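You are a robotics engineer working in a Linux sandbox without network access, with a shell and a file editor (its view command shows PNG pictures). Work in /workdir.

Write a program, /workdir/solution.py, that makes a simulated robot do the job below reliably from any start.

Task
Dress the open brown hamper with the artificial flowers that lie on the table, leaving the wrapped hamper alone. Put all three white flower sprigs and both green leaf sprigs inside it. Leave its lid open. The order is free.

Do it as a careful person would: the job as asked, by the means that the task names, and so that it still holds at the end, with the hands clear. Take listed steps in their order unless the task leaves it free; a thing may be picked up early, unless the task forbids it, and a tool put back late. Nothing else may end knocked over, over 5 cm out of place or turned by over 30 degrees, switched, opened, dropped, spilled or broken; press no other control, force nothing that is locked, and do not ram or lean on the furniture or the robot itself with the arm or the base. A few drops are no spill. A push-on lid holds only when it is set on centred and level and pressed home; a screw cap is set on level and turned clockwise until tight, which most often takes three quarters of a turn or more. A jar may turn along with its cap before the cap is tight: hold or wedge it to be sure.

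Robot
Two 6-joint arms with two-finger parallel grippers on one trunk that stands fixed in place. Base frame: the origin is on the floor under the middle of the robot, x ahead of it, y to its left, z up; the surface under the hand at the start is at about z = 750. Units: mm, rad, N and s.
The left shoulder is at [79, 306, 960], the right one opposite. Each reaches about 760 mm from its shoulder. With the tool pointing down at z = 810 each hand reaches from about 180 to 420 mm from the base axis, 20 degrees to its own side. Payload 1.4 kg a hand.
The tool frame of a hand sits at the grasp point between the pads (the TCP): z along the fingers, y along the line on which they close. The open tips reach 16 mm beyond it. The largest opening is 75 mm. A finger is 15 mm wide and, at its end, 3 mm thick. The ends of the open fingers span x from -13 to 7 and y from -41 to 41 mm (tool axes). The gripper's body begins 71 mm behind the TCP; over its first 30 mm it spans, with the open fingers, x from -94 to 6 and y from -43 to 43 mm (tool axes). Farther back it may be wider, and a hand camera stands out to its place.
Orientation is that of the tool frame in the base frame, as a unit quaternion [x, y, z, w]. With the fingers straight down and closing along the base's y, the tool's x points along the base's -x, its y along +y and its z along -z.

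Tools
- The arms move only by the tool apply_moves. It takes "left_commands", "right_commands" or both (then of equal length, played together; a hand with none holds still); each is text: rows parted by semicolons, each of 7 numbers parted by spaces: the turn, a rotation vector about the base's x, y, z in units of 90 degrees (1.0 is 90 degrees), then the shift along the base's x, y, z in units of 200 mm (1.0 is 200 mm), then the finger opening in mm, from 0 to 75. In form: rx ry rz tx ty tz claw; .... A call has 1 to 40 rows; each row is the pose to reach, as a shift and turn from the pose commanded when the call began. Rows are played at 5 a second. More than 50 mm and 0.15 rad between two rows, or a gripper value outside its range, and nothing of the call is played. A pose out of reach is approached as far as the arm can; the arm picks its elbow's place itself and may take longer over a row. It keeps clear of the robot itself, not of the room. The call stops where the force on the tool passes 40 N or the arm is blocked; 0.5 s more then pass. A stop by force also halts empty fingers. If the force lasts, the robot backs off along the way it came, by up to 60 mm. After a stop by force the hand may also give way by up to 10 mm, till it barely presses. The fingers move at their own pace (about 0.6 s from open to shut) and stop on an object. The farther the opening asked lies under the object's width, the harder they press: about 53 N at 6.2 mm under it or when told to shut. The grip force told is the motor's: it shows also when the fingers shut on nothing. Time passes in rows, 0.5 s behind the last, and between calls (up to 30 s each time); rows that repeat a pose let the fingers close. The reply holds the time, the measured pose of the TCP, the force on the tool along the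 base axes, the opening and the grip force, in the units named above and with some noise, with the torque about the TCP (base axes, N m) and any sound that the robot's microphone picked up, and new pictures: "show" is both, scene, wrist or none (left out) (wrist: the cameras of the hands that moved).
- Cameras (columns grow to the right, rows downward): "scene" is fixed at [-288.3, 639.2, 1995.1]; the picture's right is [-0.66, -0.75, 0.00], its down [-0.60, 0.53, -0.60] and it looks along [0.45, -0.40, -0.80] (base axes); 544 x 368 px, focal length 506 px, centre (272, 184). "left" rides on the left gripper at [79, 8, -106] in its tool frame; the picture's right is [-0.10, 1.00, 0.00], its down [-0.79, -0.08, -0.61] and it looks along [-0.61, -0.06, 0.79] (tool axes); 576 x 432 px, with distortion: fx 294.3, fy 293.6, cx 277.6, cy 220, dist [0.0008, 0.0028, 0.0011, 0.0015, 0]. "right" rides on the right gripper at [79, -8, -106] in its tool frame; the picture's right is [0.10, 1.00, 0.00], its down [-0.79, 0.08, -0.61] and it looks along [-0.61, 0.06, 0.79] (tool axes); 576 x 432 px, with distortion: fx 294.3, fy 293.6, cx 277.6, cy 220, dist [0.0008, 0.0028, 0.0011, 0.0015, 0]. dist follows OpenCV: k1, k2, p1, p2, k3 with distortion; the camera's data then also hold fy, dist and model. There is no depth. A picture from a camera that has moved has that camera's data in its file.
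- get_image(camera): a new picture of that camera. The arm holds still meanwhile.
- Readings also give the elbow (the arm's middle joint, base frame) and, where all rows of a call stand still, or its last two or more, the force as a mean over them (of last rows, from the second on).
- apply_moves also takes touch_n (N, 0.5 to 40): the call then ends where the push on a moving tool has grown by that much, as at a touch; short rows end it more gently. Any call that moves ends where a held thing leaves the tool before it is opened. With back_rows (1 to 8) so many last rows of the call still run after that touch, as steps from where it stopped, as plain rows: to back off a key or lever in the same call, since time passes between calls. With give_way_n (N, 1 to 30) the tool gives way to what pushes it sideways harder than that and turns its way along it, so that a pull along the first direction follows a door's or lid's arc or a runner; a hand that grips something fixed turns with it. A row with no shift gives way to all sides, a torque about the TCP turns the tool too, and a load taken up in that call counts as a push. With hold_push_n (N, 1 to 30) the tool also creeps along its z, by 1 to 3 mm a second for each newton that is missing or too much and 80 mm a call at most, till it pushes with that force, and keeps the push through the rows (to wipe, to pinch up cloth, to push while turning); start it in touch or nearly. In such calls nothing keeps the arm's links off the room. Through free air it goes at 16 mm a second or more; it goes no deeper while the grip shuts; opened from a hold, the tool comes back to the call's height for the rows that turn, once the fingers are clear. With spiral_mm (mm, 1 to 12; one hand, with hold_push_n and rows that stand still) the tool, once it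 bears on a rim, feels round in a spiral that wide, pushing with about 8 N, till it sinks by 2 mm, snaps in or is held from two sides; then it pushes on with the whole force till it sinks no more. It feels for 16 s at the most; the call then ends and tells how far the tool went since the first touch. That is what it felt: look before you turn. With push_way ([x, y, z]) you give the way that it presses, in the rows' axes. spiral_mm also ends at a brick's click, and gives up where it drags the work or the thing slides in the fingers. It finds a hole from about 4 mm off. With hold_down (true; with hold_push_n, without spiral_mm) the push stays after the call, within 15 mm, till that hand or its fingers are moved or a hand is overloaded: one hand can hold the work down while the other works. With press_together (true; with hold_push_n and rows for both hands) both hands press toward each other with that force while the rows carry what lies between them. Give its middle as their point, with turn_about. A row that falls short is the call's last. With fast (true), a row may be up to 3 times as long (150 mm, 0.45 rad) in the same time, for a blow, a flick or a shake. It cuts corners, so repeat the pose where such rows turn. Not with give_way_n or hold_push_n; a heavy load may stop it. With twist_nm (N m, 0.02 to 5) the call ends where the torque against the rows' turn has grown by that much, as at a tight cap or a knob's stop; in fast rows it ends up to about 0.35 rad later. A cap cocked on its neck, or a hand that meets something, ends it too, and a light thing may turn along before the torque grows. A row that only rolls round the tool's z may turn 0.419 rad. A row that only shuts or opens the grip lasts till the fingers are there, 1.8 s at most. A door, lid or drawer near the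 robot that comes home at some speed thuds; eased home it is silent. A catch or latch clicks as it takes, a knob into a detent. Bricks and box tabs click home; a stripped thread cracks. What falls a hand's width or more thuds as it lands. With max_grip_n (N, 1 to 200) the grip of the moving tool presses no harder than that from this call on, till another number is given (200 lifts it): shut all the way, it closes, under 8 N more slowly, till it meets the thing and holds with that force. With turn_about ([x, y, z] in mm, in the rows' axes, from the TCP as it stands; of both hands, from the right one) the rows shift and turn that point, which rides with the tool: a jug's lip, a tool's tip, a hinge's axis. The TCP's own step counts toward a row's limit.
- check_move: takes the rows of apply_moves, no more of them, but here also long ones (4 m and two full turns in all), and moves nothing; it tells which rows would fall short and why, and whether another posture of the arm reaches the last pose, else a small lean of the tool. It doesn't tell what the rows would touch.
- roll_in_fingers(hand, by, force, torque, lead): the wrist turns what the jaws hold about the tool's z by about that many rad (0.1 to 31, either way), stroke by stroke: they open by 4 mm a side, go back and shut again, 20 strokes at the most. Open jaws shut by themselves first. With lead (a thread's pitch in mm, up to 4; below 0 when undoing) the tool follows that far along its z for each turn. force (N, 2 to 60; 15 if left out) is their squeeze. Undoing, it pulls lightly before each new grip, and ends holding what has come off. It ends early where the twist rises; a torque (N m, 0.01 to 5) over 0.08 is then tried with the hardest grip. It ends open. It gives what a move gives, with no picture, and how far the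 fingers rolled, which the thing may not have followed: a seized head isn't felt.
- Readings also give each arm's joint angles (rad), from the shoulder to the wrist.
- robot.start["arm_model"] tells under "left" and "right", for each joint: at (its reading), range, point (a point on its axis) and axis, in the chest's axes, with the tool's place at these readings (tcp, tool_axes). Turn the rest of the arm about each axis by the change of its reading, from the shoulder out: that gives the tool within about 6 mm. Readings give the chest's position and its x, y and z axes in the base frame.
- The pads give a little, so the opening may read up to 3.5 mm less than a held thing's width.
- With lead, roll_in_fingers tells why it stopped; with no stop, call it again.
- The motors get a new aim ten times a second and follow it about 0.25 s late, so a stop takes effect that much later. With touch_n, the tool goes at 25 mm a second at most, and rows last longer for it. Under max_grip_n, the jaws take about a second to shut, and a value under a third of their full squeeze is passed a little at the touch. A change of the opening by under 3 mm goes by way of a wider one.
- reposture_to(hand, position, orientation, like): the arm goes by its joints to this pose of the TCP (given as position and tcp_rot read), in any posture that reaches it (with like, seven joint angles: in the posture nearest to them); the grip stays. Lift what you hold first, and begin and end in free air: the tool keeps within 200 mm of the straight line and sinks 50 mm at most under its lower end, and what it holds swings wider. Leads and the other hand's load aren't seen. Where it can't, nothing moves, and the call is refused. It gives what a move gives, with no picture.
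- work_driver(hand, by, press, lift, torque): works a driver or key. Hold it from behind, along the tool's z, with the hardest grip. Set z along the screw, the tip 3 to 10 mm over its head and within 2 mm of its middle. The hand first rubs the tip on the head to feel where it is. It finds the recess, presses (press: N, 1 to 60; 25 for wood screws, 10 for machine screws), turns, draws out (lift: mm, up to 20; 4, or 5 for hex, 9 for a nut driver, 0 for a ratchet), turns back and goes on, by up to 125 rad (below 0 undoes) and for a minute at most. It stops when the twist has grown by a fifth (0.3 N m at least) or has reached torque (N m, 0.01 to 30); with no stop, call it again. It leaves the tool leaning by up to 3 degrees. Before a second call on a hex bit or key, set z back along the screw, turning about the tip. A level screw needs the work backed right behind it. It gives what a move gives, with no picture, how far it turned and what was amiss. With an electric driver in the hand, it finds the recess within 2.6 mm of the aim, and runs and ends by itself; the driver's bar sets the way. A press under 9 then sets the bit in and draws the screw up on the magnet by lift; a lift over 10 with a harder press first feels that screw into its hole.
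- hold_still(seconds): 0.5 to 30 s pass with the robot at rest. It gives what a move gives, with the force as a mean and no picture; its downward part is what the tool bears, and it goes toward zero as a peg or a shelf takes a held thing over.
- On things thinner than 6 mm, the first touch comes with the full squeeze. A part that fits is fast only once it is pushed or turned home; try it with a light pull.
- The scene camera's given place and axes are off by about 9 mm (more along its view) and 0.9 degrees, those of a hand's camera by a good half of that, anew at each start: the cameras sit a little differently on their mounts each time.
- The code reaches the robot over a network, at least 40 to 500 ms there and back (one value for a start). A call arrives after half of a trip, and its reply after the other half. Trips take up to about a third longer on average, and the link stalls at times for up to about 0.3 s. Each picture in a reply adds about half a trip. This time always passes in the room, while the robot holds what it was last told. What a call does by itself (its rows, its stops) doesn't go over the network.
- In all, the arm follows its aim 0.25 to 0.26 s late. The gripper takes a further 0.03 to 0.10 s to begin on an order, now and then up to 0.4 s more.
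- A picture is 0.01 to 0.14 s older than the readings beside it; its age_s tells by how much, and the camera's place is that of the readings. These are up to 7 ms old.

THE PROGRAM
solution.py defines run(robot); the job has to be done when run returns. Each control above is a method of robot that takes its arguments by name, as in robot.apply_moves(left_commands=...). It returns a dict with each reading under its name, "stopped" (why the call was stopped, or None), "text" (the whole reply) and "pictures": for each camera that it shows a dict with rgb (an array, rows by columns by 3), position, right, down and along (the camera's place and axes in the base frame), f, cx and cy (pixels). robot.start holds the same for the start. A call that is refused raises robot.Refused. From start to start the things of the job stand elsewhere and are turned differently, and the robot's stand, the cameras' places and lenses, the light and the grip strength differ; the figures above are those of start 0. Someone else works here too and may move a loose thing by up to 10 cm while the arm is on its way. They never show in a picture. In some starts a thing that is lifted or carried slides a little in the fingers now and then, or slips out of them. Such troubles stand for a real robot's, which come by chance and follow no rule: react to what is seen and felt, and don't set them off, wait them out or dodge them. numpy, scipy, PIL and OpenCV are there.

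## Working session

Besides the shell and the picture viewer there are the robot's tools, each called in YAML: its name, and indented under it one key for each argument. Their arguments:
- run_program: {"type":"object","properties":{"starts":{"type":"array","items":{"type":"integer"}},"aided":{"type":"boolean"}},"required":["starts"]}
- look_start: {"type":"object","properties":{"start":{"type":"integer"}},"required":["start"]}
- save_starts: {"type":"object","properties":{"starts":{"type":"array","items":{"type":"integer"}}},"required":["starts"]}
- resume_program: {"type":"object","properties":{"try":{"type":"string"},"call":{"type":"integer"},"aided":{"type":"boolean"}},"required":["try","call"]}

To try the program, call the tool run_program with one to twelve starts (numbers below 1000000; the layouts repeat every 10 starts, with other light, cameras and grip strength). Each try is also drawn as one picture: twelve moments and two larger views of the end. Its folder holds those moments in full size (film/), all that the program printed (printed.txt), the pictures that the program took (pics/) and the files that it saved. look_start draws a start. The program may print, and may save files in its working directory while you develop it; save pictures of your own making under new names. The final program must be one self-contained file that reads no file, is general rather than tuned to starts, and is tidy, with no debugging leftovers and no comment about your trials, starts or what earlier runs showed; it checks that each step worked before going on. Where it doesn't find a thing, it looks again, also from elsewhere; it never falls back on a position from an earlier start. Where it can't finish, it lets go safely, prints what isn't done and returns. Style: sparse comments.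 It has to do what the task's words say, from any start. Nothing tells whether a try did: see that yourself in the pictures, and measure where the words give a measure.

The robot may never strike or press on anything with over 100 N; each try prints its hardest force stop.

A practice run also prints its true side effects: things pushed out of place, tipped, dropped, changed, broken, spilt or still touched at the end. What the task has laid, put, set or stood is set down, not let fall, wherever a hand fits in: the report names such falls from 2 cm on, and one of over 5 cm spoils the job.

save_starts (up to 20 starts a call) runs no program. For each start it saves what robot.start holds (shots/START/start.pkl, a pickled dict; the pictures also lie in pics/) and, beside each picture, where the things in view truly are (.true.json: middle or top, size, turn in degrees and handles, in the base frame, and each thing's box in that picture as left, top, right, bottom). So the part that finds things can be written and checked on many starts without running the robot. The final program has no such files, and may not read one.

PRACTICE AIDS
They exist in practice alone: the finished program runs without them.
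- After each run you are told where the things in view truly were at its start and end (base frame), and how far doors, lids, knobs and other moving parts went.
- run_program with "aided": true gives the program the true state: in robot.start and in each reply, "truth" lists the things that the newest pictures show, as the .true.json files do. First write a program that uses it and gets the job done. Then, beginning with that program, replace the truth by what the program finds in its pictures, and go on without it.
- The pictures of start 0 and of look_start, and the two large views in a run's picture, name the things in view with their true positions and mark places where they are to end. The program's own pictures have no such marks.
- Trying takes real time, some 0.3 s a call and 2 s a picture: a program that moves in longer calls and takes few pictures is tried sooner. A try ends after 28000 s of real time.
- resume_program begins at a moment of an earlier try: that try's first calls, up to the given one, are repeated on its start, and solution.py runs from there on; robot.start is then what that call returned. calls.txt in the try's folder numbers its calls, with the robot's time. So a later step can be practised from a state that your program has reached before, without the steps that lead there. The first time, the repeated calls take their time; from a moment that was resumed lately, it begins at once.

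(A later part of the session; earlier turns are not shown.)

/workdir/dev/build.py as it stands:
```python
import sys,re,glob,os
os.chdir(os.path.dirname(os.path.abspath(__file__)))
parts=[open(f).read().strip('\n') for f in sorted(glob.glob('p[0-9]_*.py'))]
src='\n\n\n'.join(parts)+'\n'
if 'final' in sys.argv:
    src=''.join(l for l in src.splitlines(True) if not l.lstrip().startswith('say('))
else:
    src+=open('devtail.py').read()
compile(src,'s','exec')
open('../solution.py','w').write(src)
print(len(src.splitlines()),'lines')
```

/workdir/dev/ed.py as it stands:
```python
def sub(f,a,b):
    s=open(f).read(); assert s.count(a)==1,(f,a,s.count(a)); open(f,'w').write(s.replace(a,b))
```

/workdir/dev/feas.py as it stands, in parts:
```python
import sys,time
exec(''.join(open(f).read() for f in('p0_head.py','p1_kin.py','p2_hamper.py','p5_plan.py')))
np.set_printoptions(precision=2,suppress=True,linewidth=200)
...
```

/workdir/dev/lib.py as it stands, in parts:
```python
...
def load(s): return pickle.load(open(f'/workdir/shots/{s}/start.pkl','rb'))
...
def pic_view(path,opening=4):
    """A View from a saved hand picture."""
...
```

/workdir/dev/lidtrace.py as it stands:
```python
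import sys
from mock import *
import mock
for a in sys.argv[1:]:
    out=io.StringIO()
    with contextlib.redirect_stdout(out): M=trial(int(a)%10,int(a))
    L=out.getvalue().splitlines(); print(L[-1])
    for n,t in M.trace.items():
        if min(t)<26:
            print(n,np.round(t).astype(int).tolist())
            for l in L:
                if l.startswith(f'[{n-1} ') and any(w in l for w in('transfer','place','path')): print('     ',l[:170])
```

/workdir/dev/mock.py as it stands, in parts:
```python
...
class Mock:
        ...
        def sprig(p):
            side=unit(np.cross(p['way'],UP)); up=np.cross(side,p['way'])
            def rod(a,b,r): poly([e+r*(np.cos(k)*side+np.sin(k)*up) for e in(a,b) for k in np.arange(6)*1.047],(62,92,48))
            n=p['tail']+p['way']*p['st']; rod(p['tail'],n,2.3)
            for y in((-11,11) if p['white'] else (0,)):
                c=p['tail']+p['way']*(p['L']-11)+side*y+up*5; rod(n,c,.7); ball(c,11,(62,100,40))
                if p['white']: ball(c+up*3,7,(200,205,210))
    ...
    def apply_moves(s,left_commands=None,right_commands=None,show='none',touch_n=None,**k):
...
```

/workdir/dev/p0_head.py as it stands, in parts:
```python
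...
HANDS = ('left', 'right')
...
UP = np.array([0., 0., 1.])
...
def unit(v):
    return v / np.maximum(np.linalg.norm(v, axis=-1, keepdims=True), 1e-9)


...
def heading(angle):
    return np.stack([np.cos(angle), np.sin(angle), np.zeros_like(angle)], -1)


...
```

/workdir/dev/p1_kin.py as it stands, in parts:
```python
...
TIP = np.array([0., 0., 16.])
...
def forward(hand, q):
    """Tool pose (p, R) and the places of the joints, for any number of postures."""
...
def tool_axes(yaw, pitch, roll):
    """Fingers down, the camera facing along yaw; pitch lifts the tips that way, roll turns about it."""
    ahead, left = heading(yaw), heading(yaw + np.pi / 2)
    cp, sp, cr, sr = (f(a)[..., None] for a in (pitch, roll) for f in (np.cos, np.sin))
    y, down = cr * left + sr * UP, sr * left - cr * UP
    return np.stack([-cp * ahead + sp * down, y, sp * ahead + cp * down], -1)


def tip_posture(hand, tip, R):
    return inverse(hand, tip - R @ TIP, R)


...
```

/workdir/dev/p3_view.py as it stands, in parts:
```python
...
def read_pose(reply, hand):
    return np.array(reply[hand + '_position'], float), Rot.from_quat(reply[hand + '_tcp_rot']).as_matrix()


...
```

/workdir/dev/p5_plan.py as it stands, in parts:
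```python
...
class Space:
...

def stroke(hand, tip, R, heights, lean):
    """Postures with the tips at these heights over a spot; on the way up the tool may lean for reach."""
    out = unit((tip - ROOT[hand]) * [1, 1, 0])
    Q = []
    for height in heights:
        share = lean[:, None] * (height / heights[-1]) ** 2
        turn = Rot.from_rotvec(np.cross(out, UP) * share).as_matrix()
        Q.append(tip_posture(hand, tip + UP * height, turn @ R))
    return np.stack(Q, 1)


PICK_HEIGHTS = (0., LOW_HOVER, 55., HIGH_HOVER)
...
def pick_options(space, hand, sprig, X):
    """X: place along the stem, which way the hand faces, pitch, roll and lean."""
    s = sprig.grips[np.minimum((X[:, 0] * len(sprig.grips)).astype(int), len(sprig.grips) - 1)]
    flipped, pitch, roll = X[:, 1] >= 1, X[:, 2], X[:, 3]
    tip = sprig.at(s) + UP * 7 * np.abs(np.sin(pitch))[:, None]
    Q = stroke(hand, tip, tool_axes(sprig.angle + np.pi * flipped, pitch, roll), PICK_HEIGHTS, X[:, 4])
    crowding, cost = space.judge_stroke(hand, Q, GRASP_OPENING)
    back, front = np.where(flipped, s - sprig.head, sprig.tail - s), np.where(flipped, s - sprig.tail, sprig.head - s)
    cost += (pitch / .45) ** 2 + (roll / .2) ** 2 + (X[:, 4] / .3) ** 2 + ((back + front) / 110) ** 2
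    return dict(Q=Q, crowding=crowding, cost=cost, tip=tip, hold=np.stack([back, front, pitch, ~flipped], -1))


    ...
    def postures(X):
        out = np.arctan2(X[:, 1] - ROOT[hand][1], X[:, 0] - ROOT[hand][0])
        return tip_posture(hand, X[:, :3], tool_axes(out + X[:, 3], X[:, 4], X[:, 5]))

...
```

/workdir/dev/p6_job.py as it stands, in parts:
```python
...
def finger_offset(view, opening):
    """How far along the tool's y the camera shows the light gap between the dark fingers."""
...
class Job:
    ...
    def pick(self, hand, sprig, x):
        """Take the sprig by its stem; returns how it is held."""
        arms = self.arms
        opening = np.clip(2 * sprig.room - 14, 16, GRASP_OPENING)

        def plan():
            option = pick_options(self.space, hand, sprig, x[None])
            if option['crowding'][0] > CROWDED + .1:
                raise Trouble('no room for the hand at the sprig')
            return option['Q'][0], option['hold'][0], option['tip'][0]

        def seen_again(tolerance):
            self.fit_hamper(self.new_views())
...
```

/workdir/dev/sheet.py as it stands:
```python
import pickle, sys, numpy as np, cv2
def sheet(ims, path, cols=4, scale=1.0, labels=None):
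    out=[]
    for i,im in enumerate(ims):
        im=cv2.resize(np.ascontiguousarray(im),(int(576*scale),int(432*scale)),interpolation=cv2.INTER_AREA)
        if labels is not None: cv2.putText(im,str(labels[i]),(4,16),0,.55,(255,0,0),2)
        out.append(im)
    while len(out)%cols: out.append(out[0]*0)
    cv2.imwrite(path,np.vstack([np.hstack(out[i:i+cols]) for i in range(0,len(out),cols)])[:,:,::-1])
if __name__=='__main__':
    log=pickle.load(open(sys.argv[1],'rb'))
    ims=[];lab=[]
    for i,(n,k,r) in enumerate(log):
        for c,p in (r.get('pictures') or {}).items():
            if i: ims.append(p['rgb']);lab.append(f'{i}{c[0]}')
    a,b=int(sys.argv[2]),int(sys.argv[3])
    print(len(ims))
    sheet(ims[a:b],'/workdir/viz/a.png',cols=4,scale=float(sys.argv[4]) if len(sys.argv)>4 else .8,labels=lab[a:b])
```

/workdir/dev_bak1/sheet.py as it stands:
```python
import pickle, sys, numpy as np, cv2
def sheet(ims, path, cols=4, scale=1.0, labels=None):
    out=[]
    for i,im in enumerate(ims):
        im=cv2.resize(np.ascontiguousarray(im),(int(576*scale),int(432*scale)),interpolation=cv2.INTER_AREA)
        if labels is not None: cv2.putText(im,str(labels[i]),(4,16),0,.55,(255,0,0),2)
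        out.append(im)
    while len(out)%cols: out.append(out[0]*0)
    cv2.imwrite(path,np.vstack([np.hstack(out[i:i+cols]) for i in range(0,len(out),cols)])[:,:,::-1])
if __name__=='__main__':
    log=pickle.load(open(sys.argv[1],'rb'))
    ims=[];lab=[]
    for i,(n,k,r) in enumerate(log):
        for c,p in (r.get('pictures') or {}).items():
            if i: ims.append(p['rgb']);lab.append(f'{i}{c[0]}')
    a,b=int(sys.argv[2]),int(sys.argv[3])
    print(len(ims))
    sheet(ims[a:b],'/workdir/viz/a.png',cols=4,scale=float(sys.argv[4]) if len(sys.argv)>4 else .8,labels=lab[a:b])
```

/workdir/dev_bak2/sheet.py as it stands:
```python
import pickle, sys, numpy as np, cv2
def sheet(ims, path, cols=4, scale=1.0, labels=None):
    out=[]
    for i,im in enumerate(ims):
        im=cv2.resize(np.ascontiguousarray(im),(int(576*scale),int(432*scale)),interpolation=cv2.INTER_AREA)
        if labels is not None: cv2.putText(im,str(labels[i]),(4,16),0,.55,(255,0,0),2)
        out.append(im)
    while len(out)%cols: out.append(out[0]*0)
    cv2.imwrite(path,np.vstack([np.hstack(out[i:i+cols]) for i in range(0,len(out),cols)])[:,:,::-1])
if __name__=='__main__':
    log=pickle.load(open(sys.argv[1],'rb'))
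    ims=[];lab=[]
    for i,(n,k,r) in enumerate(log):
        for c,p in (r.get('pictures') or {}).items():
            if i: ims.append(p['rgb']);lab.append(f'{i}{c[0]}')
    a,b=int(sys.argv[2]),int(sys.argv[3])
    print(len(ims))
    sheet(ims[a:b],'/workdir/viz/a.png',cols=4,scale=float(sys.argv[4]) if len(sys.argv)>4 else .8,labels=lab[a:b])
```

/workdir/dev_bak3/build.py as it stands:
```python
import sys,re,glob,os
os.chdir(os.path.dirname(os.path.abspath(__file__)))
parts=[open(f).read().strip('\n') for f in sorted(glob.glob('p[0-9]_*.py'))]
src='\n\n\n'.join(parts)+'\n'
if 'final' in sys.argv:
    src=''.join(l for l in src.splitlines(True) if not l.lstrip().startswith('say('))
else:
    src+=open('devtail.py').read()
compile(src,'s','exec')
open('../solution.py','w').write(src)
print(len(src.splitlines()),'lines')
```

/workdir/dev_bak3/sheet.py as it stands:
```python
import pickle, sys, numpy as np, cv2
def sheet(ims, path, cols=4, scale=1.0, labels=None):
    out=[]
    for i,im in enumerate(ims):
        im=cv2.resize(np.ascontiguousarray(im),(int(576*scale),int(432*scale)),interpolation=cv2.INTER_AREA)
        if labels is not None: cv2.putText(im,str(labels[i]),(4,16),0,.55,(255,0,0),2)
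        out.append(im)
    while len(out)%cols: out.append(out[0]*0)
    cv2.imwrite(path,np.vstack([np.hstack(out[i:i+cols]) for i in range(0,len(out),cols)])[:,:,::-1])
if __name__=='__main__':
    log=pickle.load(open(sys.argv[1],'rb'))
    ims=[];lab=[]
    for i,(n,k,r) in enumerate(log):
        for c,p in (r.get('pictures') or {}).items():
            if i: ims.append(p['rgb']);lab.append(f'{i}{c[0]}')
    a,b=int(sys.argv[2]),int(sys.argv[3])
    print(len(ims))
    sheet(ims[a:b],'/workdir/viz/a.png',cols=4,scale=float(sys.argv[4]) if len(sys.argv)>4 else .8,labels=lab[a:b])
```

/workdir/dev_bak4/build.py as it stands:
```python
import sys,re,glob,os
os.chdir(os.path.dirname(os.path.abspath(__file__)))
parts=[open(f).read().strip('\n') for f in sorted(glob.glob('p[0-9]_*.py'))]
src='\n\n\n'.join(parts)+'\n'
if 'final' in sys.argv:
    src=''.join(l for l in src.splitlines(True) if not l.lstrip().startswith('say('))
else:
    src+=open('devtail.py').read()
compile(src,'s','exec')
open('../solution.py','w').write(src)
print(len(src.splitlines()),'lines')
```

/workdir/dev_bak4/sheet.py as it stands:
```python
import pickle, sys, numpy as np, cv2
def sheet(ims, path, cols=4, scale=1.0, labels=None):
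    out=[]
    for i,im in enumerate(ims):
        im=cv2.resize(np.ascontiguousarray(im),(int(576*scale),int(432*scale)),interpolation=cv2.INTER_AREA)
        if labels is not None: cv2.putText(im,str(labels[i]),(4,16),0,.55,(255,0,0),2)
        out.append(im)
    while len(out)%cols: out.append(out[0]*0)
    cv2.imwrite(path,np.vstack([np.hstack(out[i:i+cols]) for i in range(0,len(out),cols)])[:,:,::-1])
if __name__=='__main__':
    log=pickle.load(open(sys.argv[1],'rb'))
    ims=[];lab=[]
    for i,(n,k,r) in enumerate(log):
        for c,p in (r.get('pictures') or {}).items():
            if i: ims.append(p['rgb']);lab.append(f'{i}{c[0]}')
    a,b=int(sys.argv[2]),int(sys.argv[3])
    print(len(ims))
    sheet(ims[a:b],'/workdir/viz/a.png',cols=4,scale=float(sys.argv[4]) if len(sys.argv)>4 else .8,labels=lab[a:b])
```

```bash
cd /workdir; cmp solution.py /tmp/final_v3.py && echo same; ls runs/027_start30013/pics/*.png | grep -v scene | xargs -n1 basename | sed 's/.png//' | tr '\n' ' '; echo; head -5 runs/027_start30013/calls.txt | cut -c1-200; cat dev/lastpics.py; cd runs; python3 ../dev/lastpics.py 027_start30451 027_start30013
```

```text
same
000_left 000_right 006_left 011_right 012_right 013_right 014_right 023_right 029_right 033_right 034_right 035_right 044_right 050_right 053_right 060_left 061_left 071_left 072_left 074_left 075_left 082_left 087_left 090_left 092_left 093_left 100_left 105_left 110_right 111_right 112_right 115_right 116_right 117_right 123_right 128_right 132_left 135_left 
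1 8.1 s apply_moves
2 12.3 s apply_moves
3 17.3 s apply_moves
4 21.5 s apply_moves
5 26.3 s apply_moves
import sys,glob,os,cv2,numpy as np
ims=[]
for d in sys.argv[1:]:
    fs=sorted(f for f in glob.glob(d+'/pics/*.png') if 'scene' not in f)
    im=cv2.imread(fs[-1]); im=(255*(im/255.)**.75).astype(np.uint8); im=cv2.resize(im,None,fx=1.3,fy=1.3,interpolation=cv2.INTER_CUBIC)
    cv2.putText(im,d+' '+os.path.basename(fs[-1]),(5,20),0,.6,(0,255,255),2); ims.append(im)
while len(ims)%2: ims.append(0*ims[0])
cv2.imwrite('/workdir/viz/a.png',np.vstack([np.hstack(ims[i:i+2]) for i in range(0,len(ims),2)]))
```

View /workdir/viz/a.png

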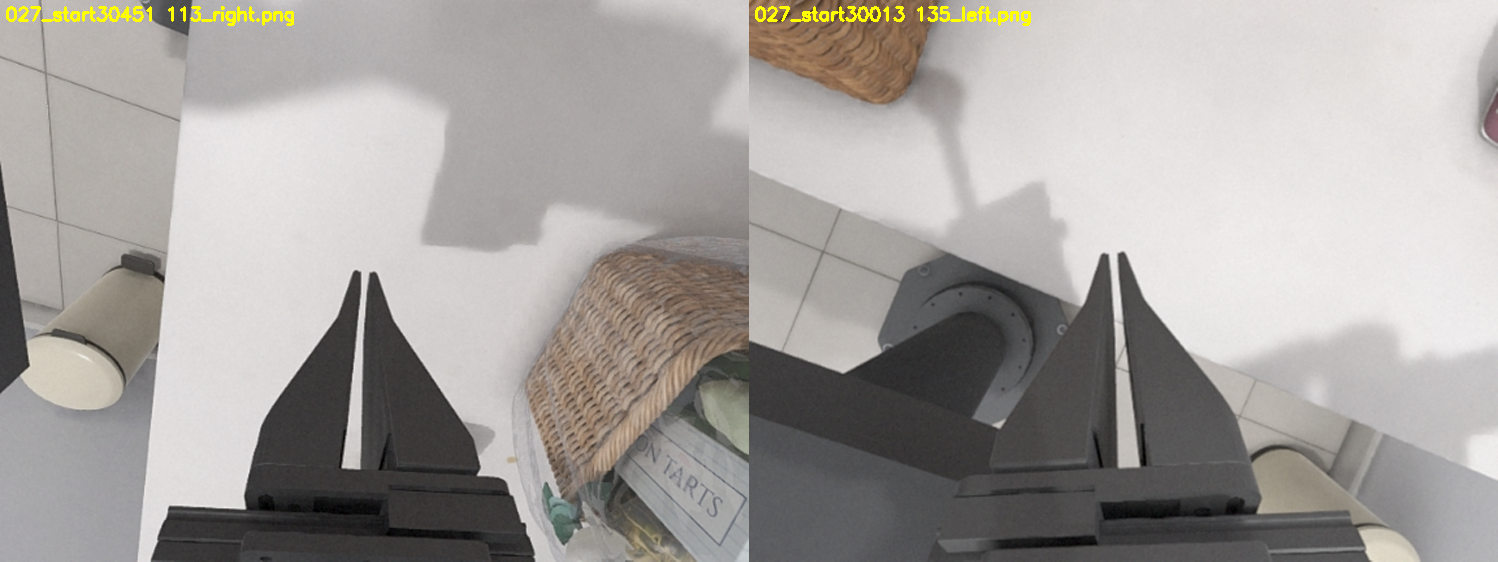

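```bash
cd /workdir/dev; ls ../runs/027_start30451/pics/*.png | grep -v scene | xargs -n1 basename | sed 's/.png//' | tail -8 | tr '\n' ' '; cat > show.py <<'E'
import sys,glob
from sheet import *
from PIL import Image
d=sys.argv[1]; cols=int(sys.argv[2]); scale=float(sys.argv[3]); ims=[]; N=[]
for a in sys.argv[4:]:
    if '_start' in a: d=a; continue
    F=sorted(f for f in glob.glob(f'/workdir/runs/{d}/pics/*.png') if 'scene' not in f)
    f=F[int(a)] if a[0]=='-' else [f for f in F if int(f.split('/')[-1][:3])==int(a)][0]
    ims.append((255*(np.array(Image.open(f).convert('RGB'))/255.)**.8).astype(np.uint8)); N.append(d.split('start')[1]+' '+f.split('/')[-1][:-4])
sheet(ims,'/workdir/viz/a.png',cols=cols,scale=scale,labels=N)
E
python3 show.py 027_start30013 4 .7 71 72 74 75 90 92 93 110 111 112 115 116 117 027_start30451 -3 -2
```

```text
094_right 095_right 096_right 103_right 108_right 111_right 112_right 113_right 
```

View /workdir/viz/a.png

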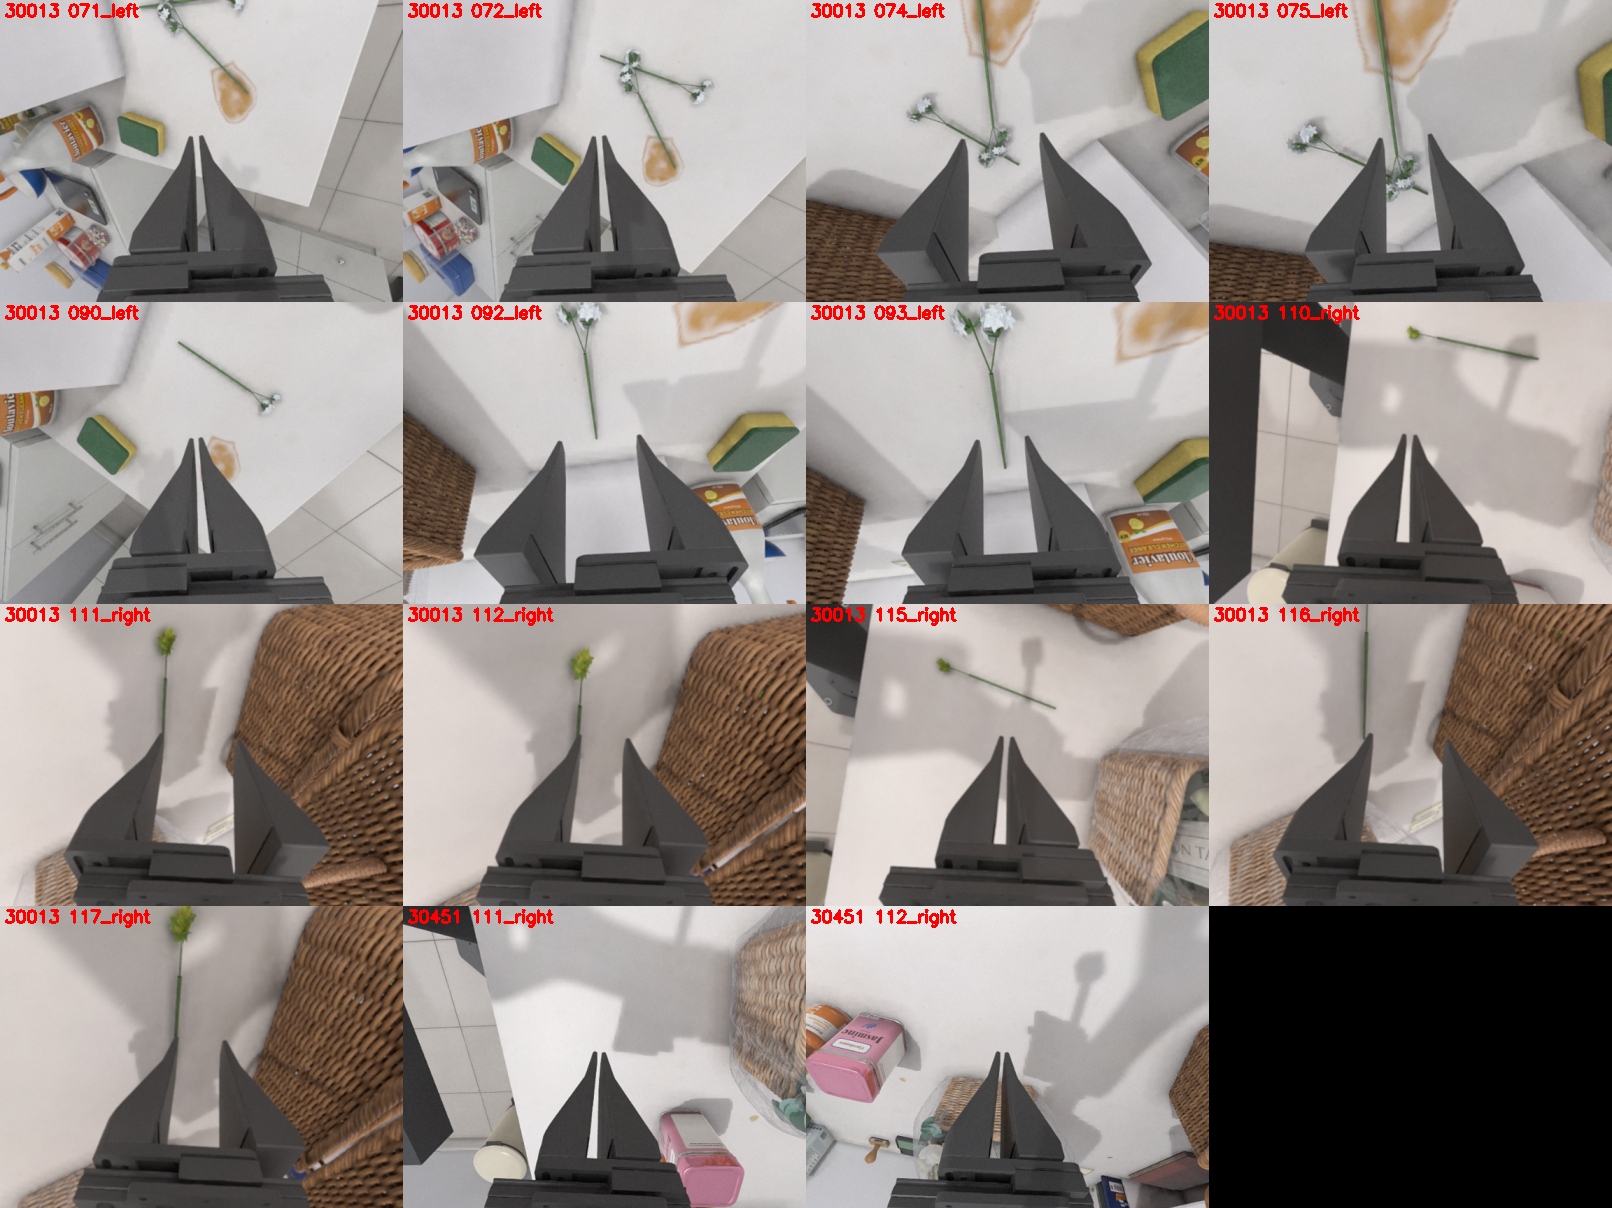

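```bash
cd /workdir/dev; python3 show.py 027_start30013 2 1.2 53 60 61 027_start30451 108; sed -n 48,72p ../runs/027_start30013/calls.txt | awk '{printf "%s:%s ",$1,$2}'; python3 - <<'E'
from lib import *
for n in('060_left','061_left'):
    v=pic_view(f'/workdir/runs/027_start30013/pics/{n}.png',30); q=v.postures['left']; f=forward('left',q); print(n,np.degrees(q),f['p']+f['R']@TIP,f['R'][:,2]*100,f['R'][:,1]*100,finger_offset(v,30))
E
```

```text
48:190.6 49:191.4 50:193.2 51:194.7 52:197.3 53:202.8 54:207.7 55:212.3 56:216.6 57:223.8 58:227.8 59:230.8 60:233.4 61:234.3 62:235.7 63:238.1 64:244.2 65:249.0 66:253.0 67:255.0 68:255.8 69:257.3 70:260.5 71:265.7 72:269.8 060_left [-60.7  61.6  43.5  58.7  45.2 -44.1] [ 416.7 -115.   855.2] [ 71.5  17.6 -67.7] [ 4.5 95.4 29.6] 12.5
061_left [-61.6  65.5  49.2  50.7  45.9 -46.2] [ 409.9 -118.6  797.3] [ 71.5  18.8 -67.4] [ 3.2 95.3 30. ] 2.0
```

View /workdir/viz/a.png

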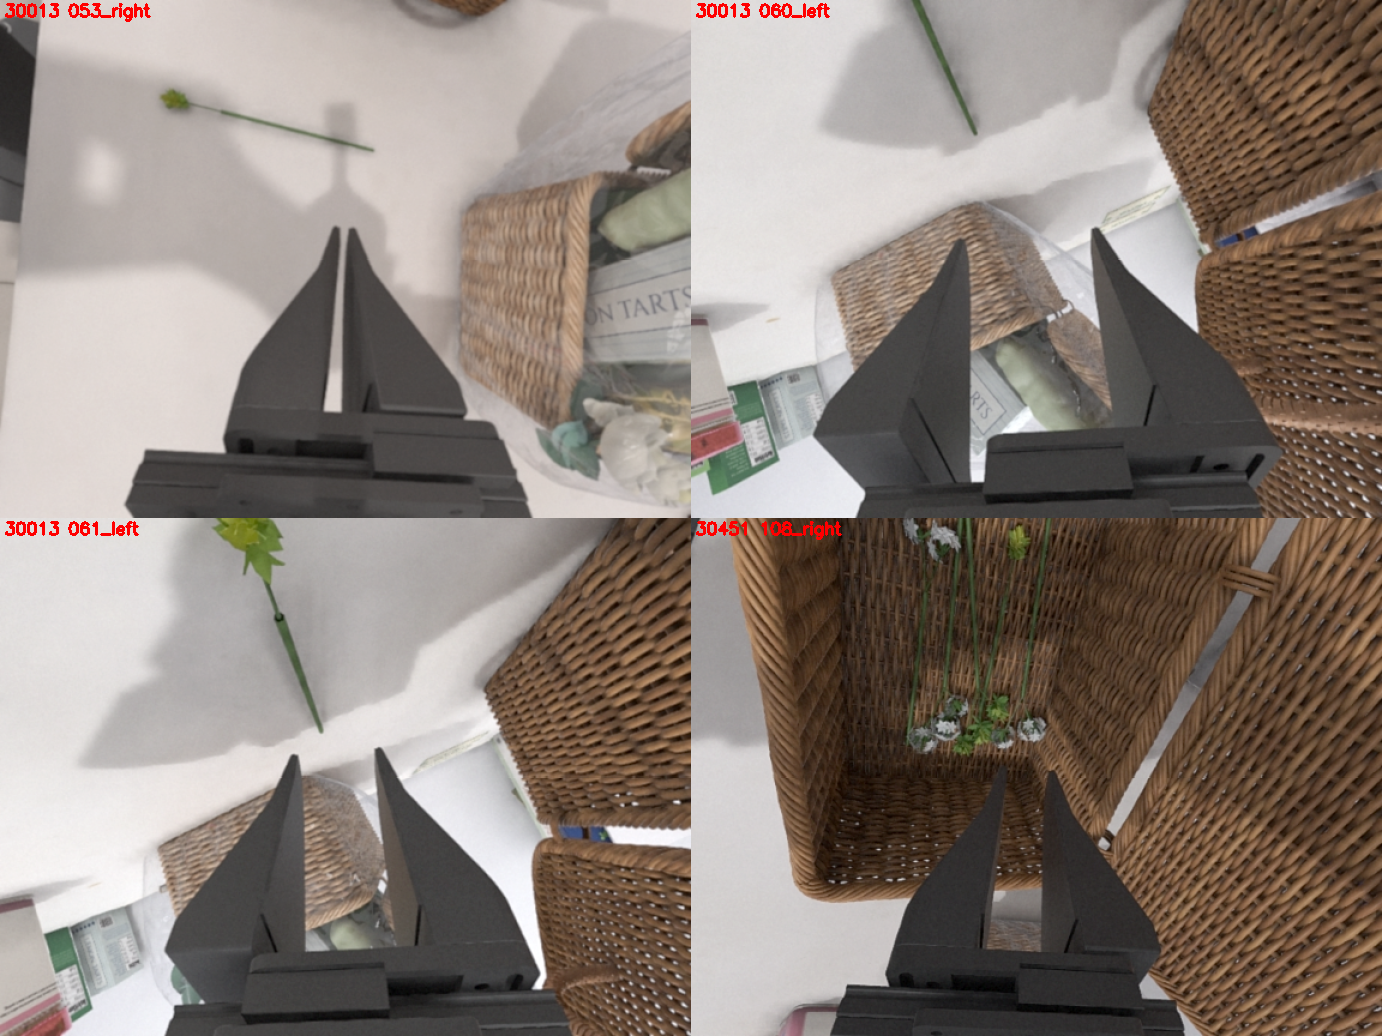

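```bash
cd /workdir/dev; cat stop40.py; python3 build.py; sed 's/40/64/g' stop40.py >> ../solution.py; tail -15 ../solution.py
```

```text
class Enough(BaseException): pass
_send = Arms.send
def _counted(self, *a, **k):
    if len(REC.log) > 40: raise Enough
    return _send(self, *a, **k)
Arms.send = _counted
_run3 = run
def run(robot):
    try: _run3(robot)
    except Enough: print('stopped for diagnosis')
1458 lines
    REC = Rec(robot)
    try:
        _run(REC)
    finally:
        pickle.dump(REC.log, open('log.pkl', 'wb'))
class Enough(BaseException): pass
_send = Arms.send
def _counted(self, *a, **k):
    if len(REC.log) > 64: raise Enough
    return _send(self, *a, **k)
Arms.send = _counted
_run3 = run
def run(robot):
    try: _run3(robot)
    except Enough: print('stopped for diagnosis')
```

run_program:
  starts: [30013]
  aided: true

```text
start 30013: the program ran to its end; ended at 247 s after 64 calls; force stops 0; side effects: none; picture: runs/028_start30013/film.png
truly, at the start (base frame, mm): white flower sprig middle [428.0, 450.0, 757.0], turned 48.0 degrees; brown hamper middle [453.0, 121.0, 812.0], turned 93.0 degrees; white flower sprig middle [450.0, 402.0, 755.0], turned -90.0 degrees; white flower sprig middle [390.0, -202.0, 757.0], turned -3.0 degrees; leaf sprig middle [406.0, -100.0, 755.0], turned -90.0 degrees; leaf sprig middle [469.0, -239.0, 756.0], turned 4.0 degrees; tea tin lid middle [545.0, -420.0, 857.0], turned -90.0 degrees; tea tin middle [545.0, -420.0, 806.0], turned -90.0 degrees; lid middle [545.0, -505.0, 849.0], turned -90.0 degrees; large brocade gift tub middle [654.0, -258.0, 900.0], turned 7.0 degrees; orange marmalade jar middle [545.0, -505.0, 801.0], turned -90.0 degrees; lemon tart box middle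 [653.0, -204.0, 887.0], turned 5.0 degrees; sponge middle [570.0, 610.0, 766.0]; brown hamper lid middle [460.0, -13.0, 971.0], turned to 110.0 degrees (shut 0.0, open 110.0); prayer mat case middle [655.0, -111.0, 954.0], turned 21.0 degrees; lid middle [545.0, -590.0, 842.0], turned -90.0 degrees
truly, at the end (base frame, mm): white flower sprig middle [428.0, 450.0, 757.0], turned 48.0 degrees; brown hamper middle [453.0, 121.0, 812.0], turned 93.0 degrees; white flower sprig middle [450.0, 402.0, 755.0], turned -90.0 degrees; white flower sprig middle [490.0, 107.0, 764.0], turned -111.0 degrees; leaf sprig middle [438.0, 158.0, 762.0], turned 68.0 degrees; leaf sprig middle [465.0, 123.0, 763.0], turned -107.0 degrees; sponge middle [570.0, 610.0, 766.0]; tape dispenser middle [645.0, 375.0, 895.0], turned -90.0 degrees; glue stick middle [650.0, 440.0, 1009.0], turned -90.0 degrees; spray bottle middle [730.0, 620.0, 885.0], turned -90.0 degrees; desk organiser middle [761.0, 392.0, 900.0], turned -90.0 degrees; notebook middle [798.0, 366.0, 757.0], turned -91.0 degrees; tea tin lid middle [545.0, -420.0, 857.0], turned -90.0 degrees; lid middle [545.0, -505.0, 849.0], turned -90.0 degrees; lid middle [545.0, -590.0, 842.0], turned -90.0 degrees; tea tin middle [545.0, -420.0, 806.0], turned -90.0 degrees
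truly, parts that move: brown hamper lid turns from 0 (shut) to 110 (open) degrees: 110 at the start, 110 to 110 on the way, 110 at the end; packed hamper lid turns from 0 (shut) to 110 (open) degrees: 109.5 at the start, 109.5 to 109.5 on the way, 109.5 at the end
stopped for diagnosis
```

```bash
cd /workdir/dev; sed -n 42,53p ../runs/027_start30013/calls.txt | awk '{printf "%s:%s ",$1,$2}'; cat > /workdir/solution.py <<'E'
import numpy as np
def run(robot):
    def go(dz,o,n=3,dy=0,show='wrist'):
        r=robot.apply_moves(left_commands='; '.join([f'0 0 0 0 {dy/200} {dz/200} {o}']*n),show=show)
        print(dz,o,r['left_position'],r['left_ft_force'],r['left_grip_width'],r['stopped']); return r
    print(robot.start['left_position'],robot.start['left_grip_width'],robot.start['left_ft_force'])
    go(0,30,1); r=go(0,0)
    for k in range(2):
        if r['left_grip_width']>.7: break
        go(0,30); go(-6,30); r=go(0,0)
    go(30,0)
E
```

```text
42:167.0 43:170.9 44:175.9 45:180.6 46:185.2 47:188.0 48:190.6 49:191.4 50:193.2 51:194.7 52:197.3 53:202.8 
```

resume_program:
  try: "027_start30013"
  call: 49
  aided: true

```text
start 30013: the program ran to its end; ended at 204 s after 9 calls; force stops 0; side effects: none; picture: runs/029_start30013/film.png
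truly, at the start (base frame, mm): white flower sprig middle [428.0, 450.0, 757.0], turned 48.0 degrees; brown hamper middle [453.0, 121.0, 812.0], turned 93.0 degrees; white flower sprig middle [450.0, 402.0, 755.0], turned -90.0 degrees; white flower sprig middle [390.0, -202.0, 757.0], turned -3.0 degrees; leaf sprig middle [406.0, -100.0, 755.0], turned -90.0 degrees; leaf sprig middle [469.0, -239.0, 756.0], turned 4.0 degrees; tea tin lid middle [545.0, -420.0, 857.0], turned -90.0 degrees; tea tin middle [545.0, -420.0, 806.0], turned -90.0 degrees; lid middle [545.0, -505.0, 849.0], turned -90.0 degrees; large brocade gift tub middle [654.0, -258.0, 900.0], turned 7.0 degrees; orange marmalade jar middle [545.0, -505.0, 801.0], turned -90.0 degrees; lemon tart box middle [653.0, -204.0, 887.0], turned 5.0 degrees; sponge middle [570.0, 610.0, 766.0]; brown hamper lid middle [460.0, -13.0, 971.0], turned to 110.0 degrees (shut 0.0, open 110.0); prayer mat case middle [655.0, -111.0, 954.0], turned 21.0 degrees; lid middle [545.0, -590.0, 842.0], turned -90.0 degrees
truly, at the end (base frame, mm): white flower sprig middle [428.0, 450.0, 757.0], turned 48.0 degrees; brown hamper middle [453.0, 121.0, 812.0], turned 93.0 degrees; white flower sprig middle [450.0, 402.0, 755.0], turned -90.0 degrees; white flower sprig middle [480.0, 93.0, 764.0], turned -120.0 degrees; leaf sprig middle [405.0, -83.0, 755.0], turned -78.0 degrees; leaf sprig middle [462.0, 114.0, 763.0], turned -120.0 degrees; brown hamper lid middle [460.0, -13.0, 971.0], turned to 110.0 degrees (shut 0.0, open 110.0); lemon tart box middle [653.0, -204.0, 887.0], turned 5.0 degrees; prayer mat case middle [655.0, -111.0, 954.0], turned 21.0 degrees; large brocade gift tub middle [654.0, -258.0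, 900.0], turned 7.0 degrees; florist foam block middle [731.0, -191.0, 839.0], turned -81.0 degrees; packed hamper middle [721.0, -210.0, 841.0], turned -81.0 degrees; tea tin middle [545.0, -420.0, 806.0], turned -90.0 degrees; shrink film middle [726.0, -161.0, 903.0]; tea tin lid middle [545.0, -420.0, 857.0], turned -90.0 degrees; packed hamper lid middle [718.0, -60.0, 976.0], turned to 109.5 degrees (shut 0.0, open 110.0)
truly, parts that move: brown hamper lid turns from 0 (shut) to 110 (open) degrees: 110 at the start, 110 to 110 on the way, 110 at the end; packed hamper lid turns from 0 (shut) to 110 (open) degrees: 109.5 at the start, 109.5 to 109.5 on the way, 109.5 at the end
[401.6, -124.0, 780.9] 29.6 [-6.5, 12.8, 4.7]
0 30 [401.6, -124.0, 781.0] [-3.9, 7.8, 4.3] 29.6 None
0 0 [403.2, -125.8, 779.9] [-1.8, 1.7, 3.0] 0.0 None
0 30 [402.7, -114.2, 781.2] [-0.1, -5.9, 5.7] 29.6 None
-6 30 [402.5, -114.2, 780.7] [-3.7, 5.3, 5.8] 29.6 None
0 0 [404.3, -125.7, 775.4] [-1.8, 1.9, 5.4] 0.0 None
0 30 [404.5, -112.7, 780.5] [-4.3, 3.4, 5.9] 29.6 None
-6 30 [404.3, -112.9, 780.2] [-2.0, 0.4, 7.7] 29.6 None
0 0 [405.1, -124.6, 774.8] [-0.2, -2.7, 5.4] 0.0 None
30 0 [404.3, -123.6, 776.5] [1.2, -3.8, -1.5] 0.0 None
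```

```bash
cd /workdir/dev; ls ../runs/029_start30013/pics/*.png | xargs -n1 basename | tr '\n' ' '; python3 show.py 029_start30013 3 .9 -9 -8 -7 -6 -5 -1
```

```text
073_left.png 074_left.png 075_left.png 076_left.png 077_left.png 079_left.png 080_left.png 081_left.png 082_left.png 
```

View /workdir/viz/a.png

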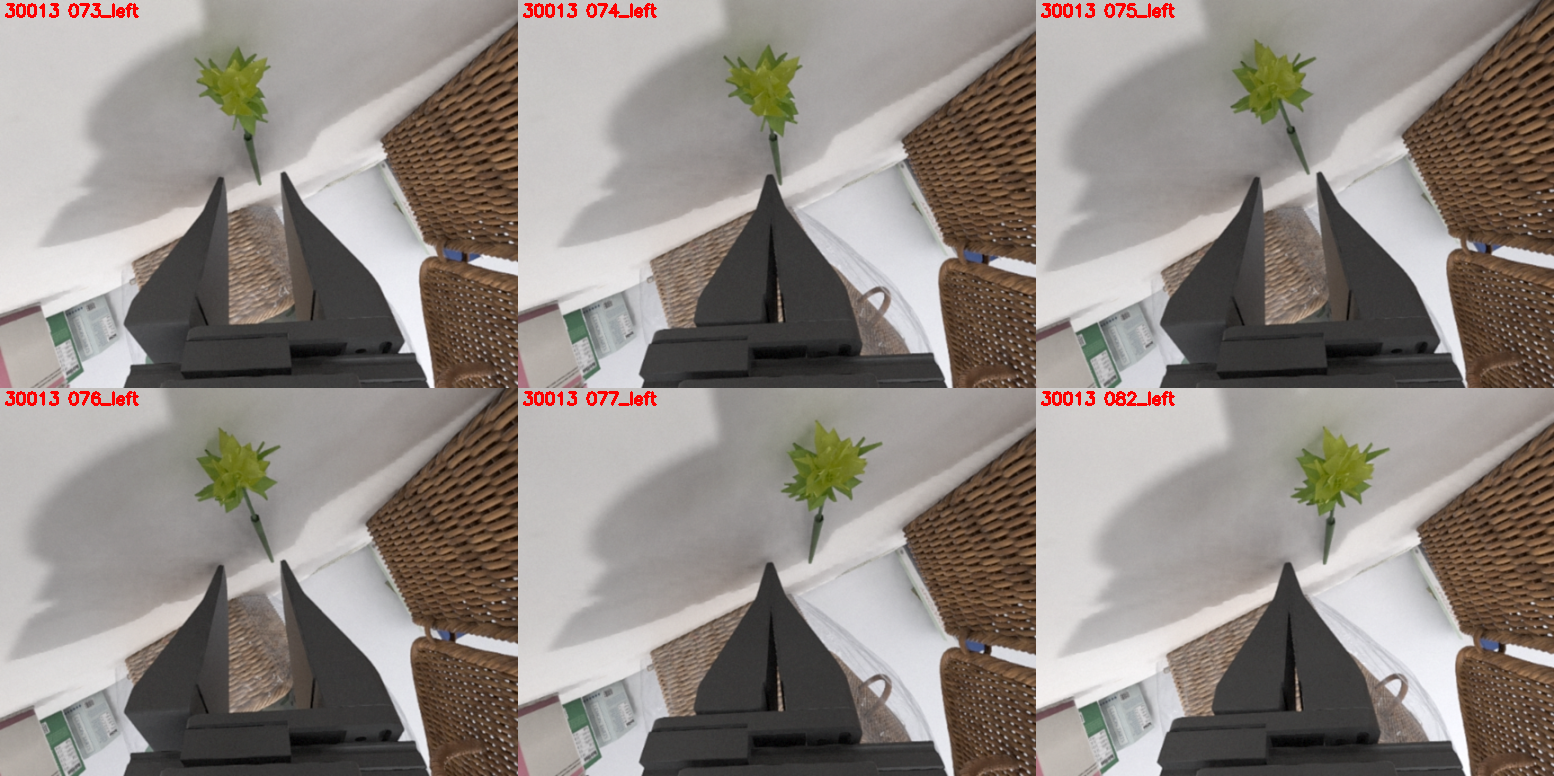

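```bash
cd /workdir/dev; cat > rolls.py <<'E'
from lib import *
rows=[]
for d in sorted(glob.glob('/workdir/runs/0*_start*')):
    if int(d.split('/')[-1][:3])<int(sys.argv[1]): continue
    try: L=pickle.load(open(d+'/log.pkl','rb'))
    except Exception: continue
    was={h:75 for h in HANDS}
    for i,(n,k,r) in enumerate(L):
        for h in HANDS:
            t=k.get(h+'_commands')
            if not t: continue
            o=float(t.split()[-1])
            if o==0 and was[h]>10:
                p,R=read_pose(r,h); p0,R0=read_pose(L[i-1][2],h); dd=p+R@TIP-p0-R0@TIP; side=unit(R[:,1]*[1,1,0])*np.sign(R[2,1])
                rows.append((abs(np.degrees(np.arcsin(R[2,1]))),np.degrees(np.arcsin(-R[2,0])),was[h],dd[2],dd@side,r[h+'_grip_width'],d[14:],h[0],i))
            was[h]=o
A=np.array([r[:6] for r in rows]); print(len(A),'misses',(A[:,5]<.7).sum())
for r in sorted(rows)[::-1]:
    if r[0]>9 or r[5]<2.3 or abs(r[1])>20: print('roll %.0f pitch %.0f open %.0f dz %.1f dside %.1f width %.1f'%r[:6],*r[6:])
E
python3 rolls.py 7 | head -50
```

```text
180 misses 10
roll 33 pitch -8 open 30 dz -3.4 dside 3.3 width 2.6 017_start89 r 19
roll 28 pitch -4 open 30 dz -0.3 dside 3.1 width 16.8 017_start89 r 34
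roll 25 pitch -12 open 30 dz -1.3 dside 1.9 width 2.6 018_start89 r 14
roll 22 pitch -6 open 30 dz -4.4 dside -0.4 width 2.7 028_start30013 r 47
roll 21 pitch -0 open 30 dz -1.5 dside 1.3 width 2.4 012_start13 r 67
roll 21 pitch 12 open 30 dz -3.0 dside -1.0 width 2.6 008_start27 l 56
roll 20 pitch 11 open 30 dz -1.5 dside 0.8 width 2.5 007_start37 l 83
roll 19 pitch -3 open 30 dz -3.5 dside -1.4 width 2.7 026_start21423 r 57
roll 19 pitch 6 open 30 dz -0.1 dside 0.4 width 2.5 007_start37 l 39
roll 18 pitch 9 open 30 dz -3.6 dside 0.9 width 2.5 026_start9787 l 65
roll 18 pitch 5 open 30 dz -1.5 dside 2.3 width 2.6 015_start89 r 19
roll 18 pitch 7 open 30 dz -2.7 dside 1.6 width 2.6 016_start89 l 89
roll 17 pitch 1 open 30 dz -3.3 dside -2.0 width 2.6 016_start89 r 19
roll 16 pitch 44 open 30 dz -2.7 dside -3.5 width 2.4 008_start43 l 73
roll 16 pitch 37 open 30 dz -1.5 dside 0.4 width 2.5 014_start67 l 43
roll 16 pitch 3 open 30 dz 0.2 dside 2.6 width 2.7 007_start39 r 33
roll 16 pitch -11 open 30 dz -0.5 dside 2.8 width 2.7 008_start27 r 70
roll 16 pitch 13 open 30 dz -2.3 dside 0.3 width 2.2 013_start54 r 42
roll 16 pitch 6 open 30 dz -1.6 dside -1.9 width 2.4 007_start38 l 40
roll 16 pitch 17 open 30 dz -2.2 dside 1.8 width 2.5 014_start52 r 72
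roll 15 pitch 9 open 30 dz -2.6 dside 1.7 width 2.5 014_start61 l 41
roll 15 pitch -6 open 30 dz -1.1 dside -0.3 width 2.8 007_start37 r 66
roll 15 pitch 3 open 30 dz -1.9 dside 2.6 width 2.8 012_start140 r 42
roll 15 pitch 43 open 30 dz -3.6 dside -2.1 width 2.5 012_start123 l 32
roll 14 pitch 0 open 30 dz -2.8 dside 2.0 width 2.7 015_start86 r 18
roll 14 pitch 16 open 30 dz -3.1 dside -2.4 width 2.8 013_start52 r 59
roll 14 pitch -4 open 30 dz -2.3 dside -1.3 width 2.8 026_start9787 r 47
roll 14 pitch -15 open 30 dz -0.5 dside 1.4 width 2.7 028_start30013 r 31
roll 14 pitch 4 open 30 dz -1.8 dside 1.6 width 2.8 012_start13 l 13
roll 14 pitch 2 open 30 dz -1.6 dside -1.0 width 2.7 014_start70 r 73
roll 14 pitch 2 open 30 dz -0.9 dside 0.4 width 2.4 007_start38 r 68
roll 14 pitch 16 open 30 dz -0.1 dside -1.5 width 2.3 014_start78 l 80
roll 14 pitch 13 open 30 dz -3.2 dside -3.1 width 2.2 014_start64 r 36
roll 14 pitch 8 open 30 dz -3.3 dside -3.0 width 2.3 015_start81 l 54
roll 14 pitch -0 open 30 dz -2.4 dside -1.0 width 2.5 012_start106 r 38
roll 13 pitch 6 open 30 dz -1.8 dside 0.3 width 2.8 012_start123 l 11
roll 13 pitch 4 open 30 dz -1.9 dside -0.2 width 2.5 008_start45 r 20
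roll 13 pitch -5 open 30 dz -2.0 dside -3.2 width 2.8 014_start67 r 60
roll 13 pitch 8 open 30 dz -2.0 dside -2.8 width 2.9 008_start40 r 37
roll 13 pitch 1 open 30 dz -1.7 dside -0.4 width 2.8 013_start59 r 63
roll 13 pitch 9 open 30 dz -2.0 dside -1.1 width 2.4 012_start118 l 43
roll 13 pitch 18 open 30 dz -2.2 dside 0.1 width 2.5 008_start45 r 33
roll 13 pitch 10 open 30 dz -2.2 dside -0.7 width 2.5 007_start34 r 34
roll 13 pitch 19 open 30 dz -2.3 dside -0.2 width 2.3 015_start81 r 21
roll 13 pitch 5 open 30 dz -2.1 dside 1.8 width 2.8 013_start59 l 45
roll 13 pitch -0 open 15 dz 0.1 dside 0.1 width 0.0 015_start89 r 73
roll 12 pitch 5 open 30 dz -2.6 dside -0.8 width 2.6 016_start89 l 64
roll 12 pitch 3 open 30 dz 0.5 dside 0.0 width 2.6 007_start36 r 20
roll 12 pitch 2 open 30 dz -1.2 dside 2.6 width 2.6 013_start54 r 28
```

```bash
cd /workdir/dev; export OMP_NUM_THREADS=1; python3 - <<'E'
from ed import sub
sub('p5_plan.py','''def stroke(hand, tip, R, heights, lean):
    """Postures with the tips at these heights over a spot; on the way up the tool may lean for reach."""
''','''def stroke(hand, tip, R, heights, lean, rise=UP):
    """Postures with the tips at these heights from a spot; on the way up the tool may lean for reach."""
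''')
sub('p5_plan.py',"tip_posture(hand, tip + UP * height, turn @ R)","tip_posture(hand, tip + rise * height, turn @ R)")
sub('p5_plan.py','''    Q = stroke(hand, tip, tool_axes(sprig.angle + np.pi * flipped, pitch, roll), PICK_HEIGHTS, X[:, 4])
''','''    yaw = sprig.angle + np.pi * flipped
    rise = UP - np.tan(roll)[:, None] * heading(yaw + np.pi / 2)  # keeps the stem in view between the fingers
    Q = stroke(hand, tip, tool_axes(yaw, pitch, roll), PICK_HEIGHTS, X[:, 4], rise)
''')
sub('p5_plan.py',"    cost += (pitch / .45) ** 2 + (roll / .2) ** 2 + (X[:, 4] / .3) ** 2 + ((back + front) / 110) ** 2\n",
"    cost += (pitch / .45) ** 2 + (pitch / .6) ** 4 + (roll / .2) ** 2 + (X[:, 4] / .3) ** 2\n    cost += ((back + front) / 110) ** 2\n")
sub('p6_job.py','''        arms = self.arms
        for heights, trust in (([14, -14], 1.), ([-24], 0.)):''','''        arms = self.arms
        spot = spot + 10 * R[2, 1] * R[:, 1] * [1, 1, 0]  # a rolled hand's upper finger could pass over the stem
        for heights, trust in (([14, -14], 1.), ([-24], 0.)):''')
E
python3 lidtrace.py 3 7 13 | cut -c1-330 | grep -v "path\|place \["
```

```text
RESULT 3 3 None 5 t287 calls 87 pics 47 cpu 41 {'joint': 9, 'self': (40, 2), 'wall': (11, 53), 'lid': (18, 47, 'r28', 'pick', '[ 477 -133  957]'), 'organiser': (36, 80), 'wrapped': (41, 47), 'tin': (40, 30), 'jar': (127, 31), 'arms': (238, 39)} falls [10, 11, 8, 4, 9] []
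18 [36, 34, 32, 30, 27, 25, 24]
19 [24]
20 [24, 24, 24]
21 [24, 27, 31, 33, 36, 40, 46, 51, 55, 47, 41, 39, 39]
35 [38, 35, 32, 29, 26, 24, 23]
36 [23]
37 [23, 23, 23]
38 [23, 26, 29, 34, 37, 41, 46, 51, 57, 50, 44, 41, 41]
44 [29, 26, 23, 21, 19, 19, 19, 19, 19, 19]
45 [19]
46 [18, 18, 18]
47 [18, 19, 23, 23, 25, 29, 35, 32, 31, 32]
51 [33, 30, 27, 25, 24, 22, 20]
52 [20]
53 [20, 20, 20]
54 [20, 23, 26, 29, 33, 39, 45, 51, 58, 58, 50, 47, 47]
RESULT 7 7 None 5 t285 calls 87 pics 47 cpu 56 {'joint': 9, 'self': (23, 2), 'wall': (9, 68), 'lid': (15, 43, 'l31', 'pick', '[ 433  347 1071]'), 'organiser': (3, 47, 'l38', 'place/hover/travel', '[ 620  320 1034]'), 'wrapped': (47, 62), 'tin': (39, 62), 'jar': (128, 62), 'arms': (297, 71)} falls [4, 11, 4, 6, 5] []
43 [29, 25, 22, 18, 15, 15, 15, 16, 16, 16]
44 [16]
45 [16, 16, 16]
46 [16, 17, 18, 22, 26, 32, 38, 39, 38, 38]
RESULT 3 13 None 5 t310 calls 90 pics 49 cpu 62 {'joint': 9, 'self': (41, 4), 'wall': (11, 21), 'lid': (19, 11, 'r26', 'pick', '[ 465 -134  940]'), 'organiser': (42, 82), 'wrapped': (49, 64), 'tin': (40, 64), 'jar': (127, 64), 'arms': (206, 6)} falls [11, 4, 12, 9, 7] []
11 [27, 23, 20, 19, 20, 22, 22, 22, 21]
12 [21]
13 [21, 20, 20]
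14 [20, 21, 22, 23, 27, 32, 35, 33, 33, 33]
18 [36, 33, 30, 28, 24, 21, 20]
19 [20]
20 [20, 20, 20]
21 [20, 23, 29, 32, 36, 41, 47, 53, 60, 56, 47, 43, 43]
51 [101, 96, 93, 87, 82, 80, 80, 79, 79, 83, 89, 97, 109, 100, 85, 71, 62, 60, 62, 64, 53, 38, 28, 26, 26, 26]
52 [26, 28, 31, 37, 35, 32, 33, 38, 39, 38]
53 [36, 33, 30, 30, 27, 25, 24]
54 [24]
55 [24, 24, 24]
56 [24, 27, 28, 30, 34, 38, 43, 47, 45, 35, 28, 26, 26]
57 [24, 31, 39, 51, 59, 67, 76, 86, 99, 104, 97, 92, 90, 84, 75, 69, 67, 68, 73, 80, 87, 94, 100, 107]
68 [35, 32, 30, 28, 27, 25, 23]
69 [23]
70 [23, 23, 23]
71 [23, 26, 28, 31, 35, 40, 46, 52, 58, 54, 48, 45, 45]
```

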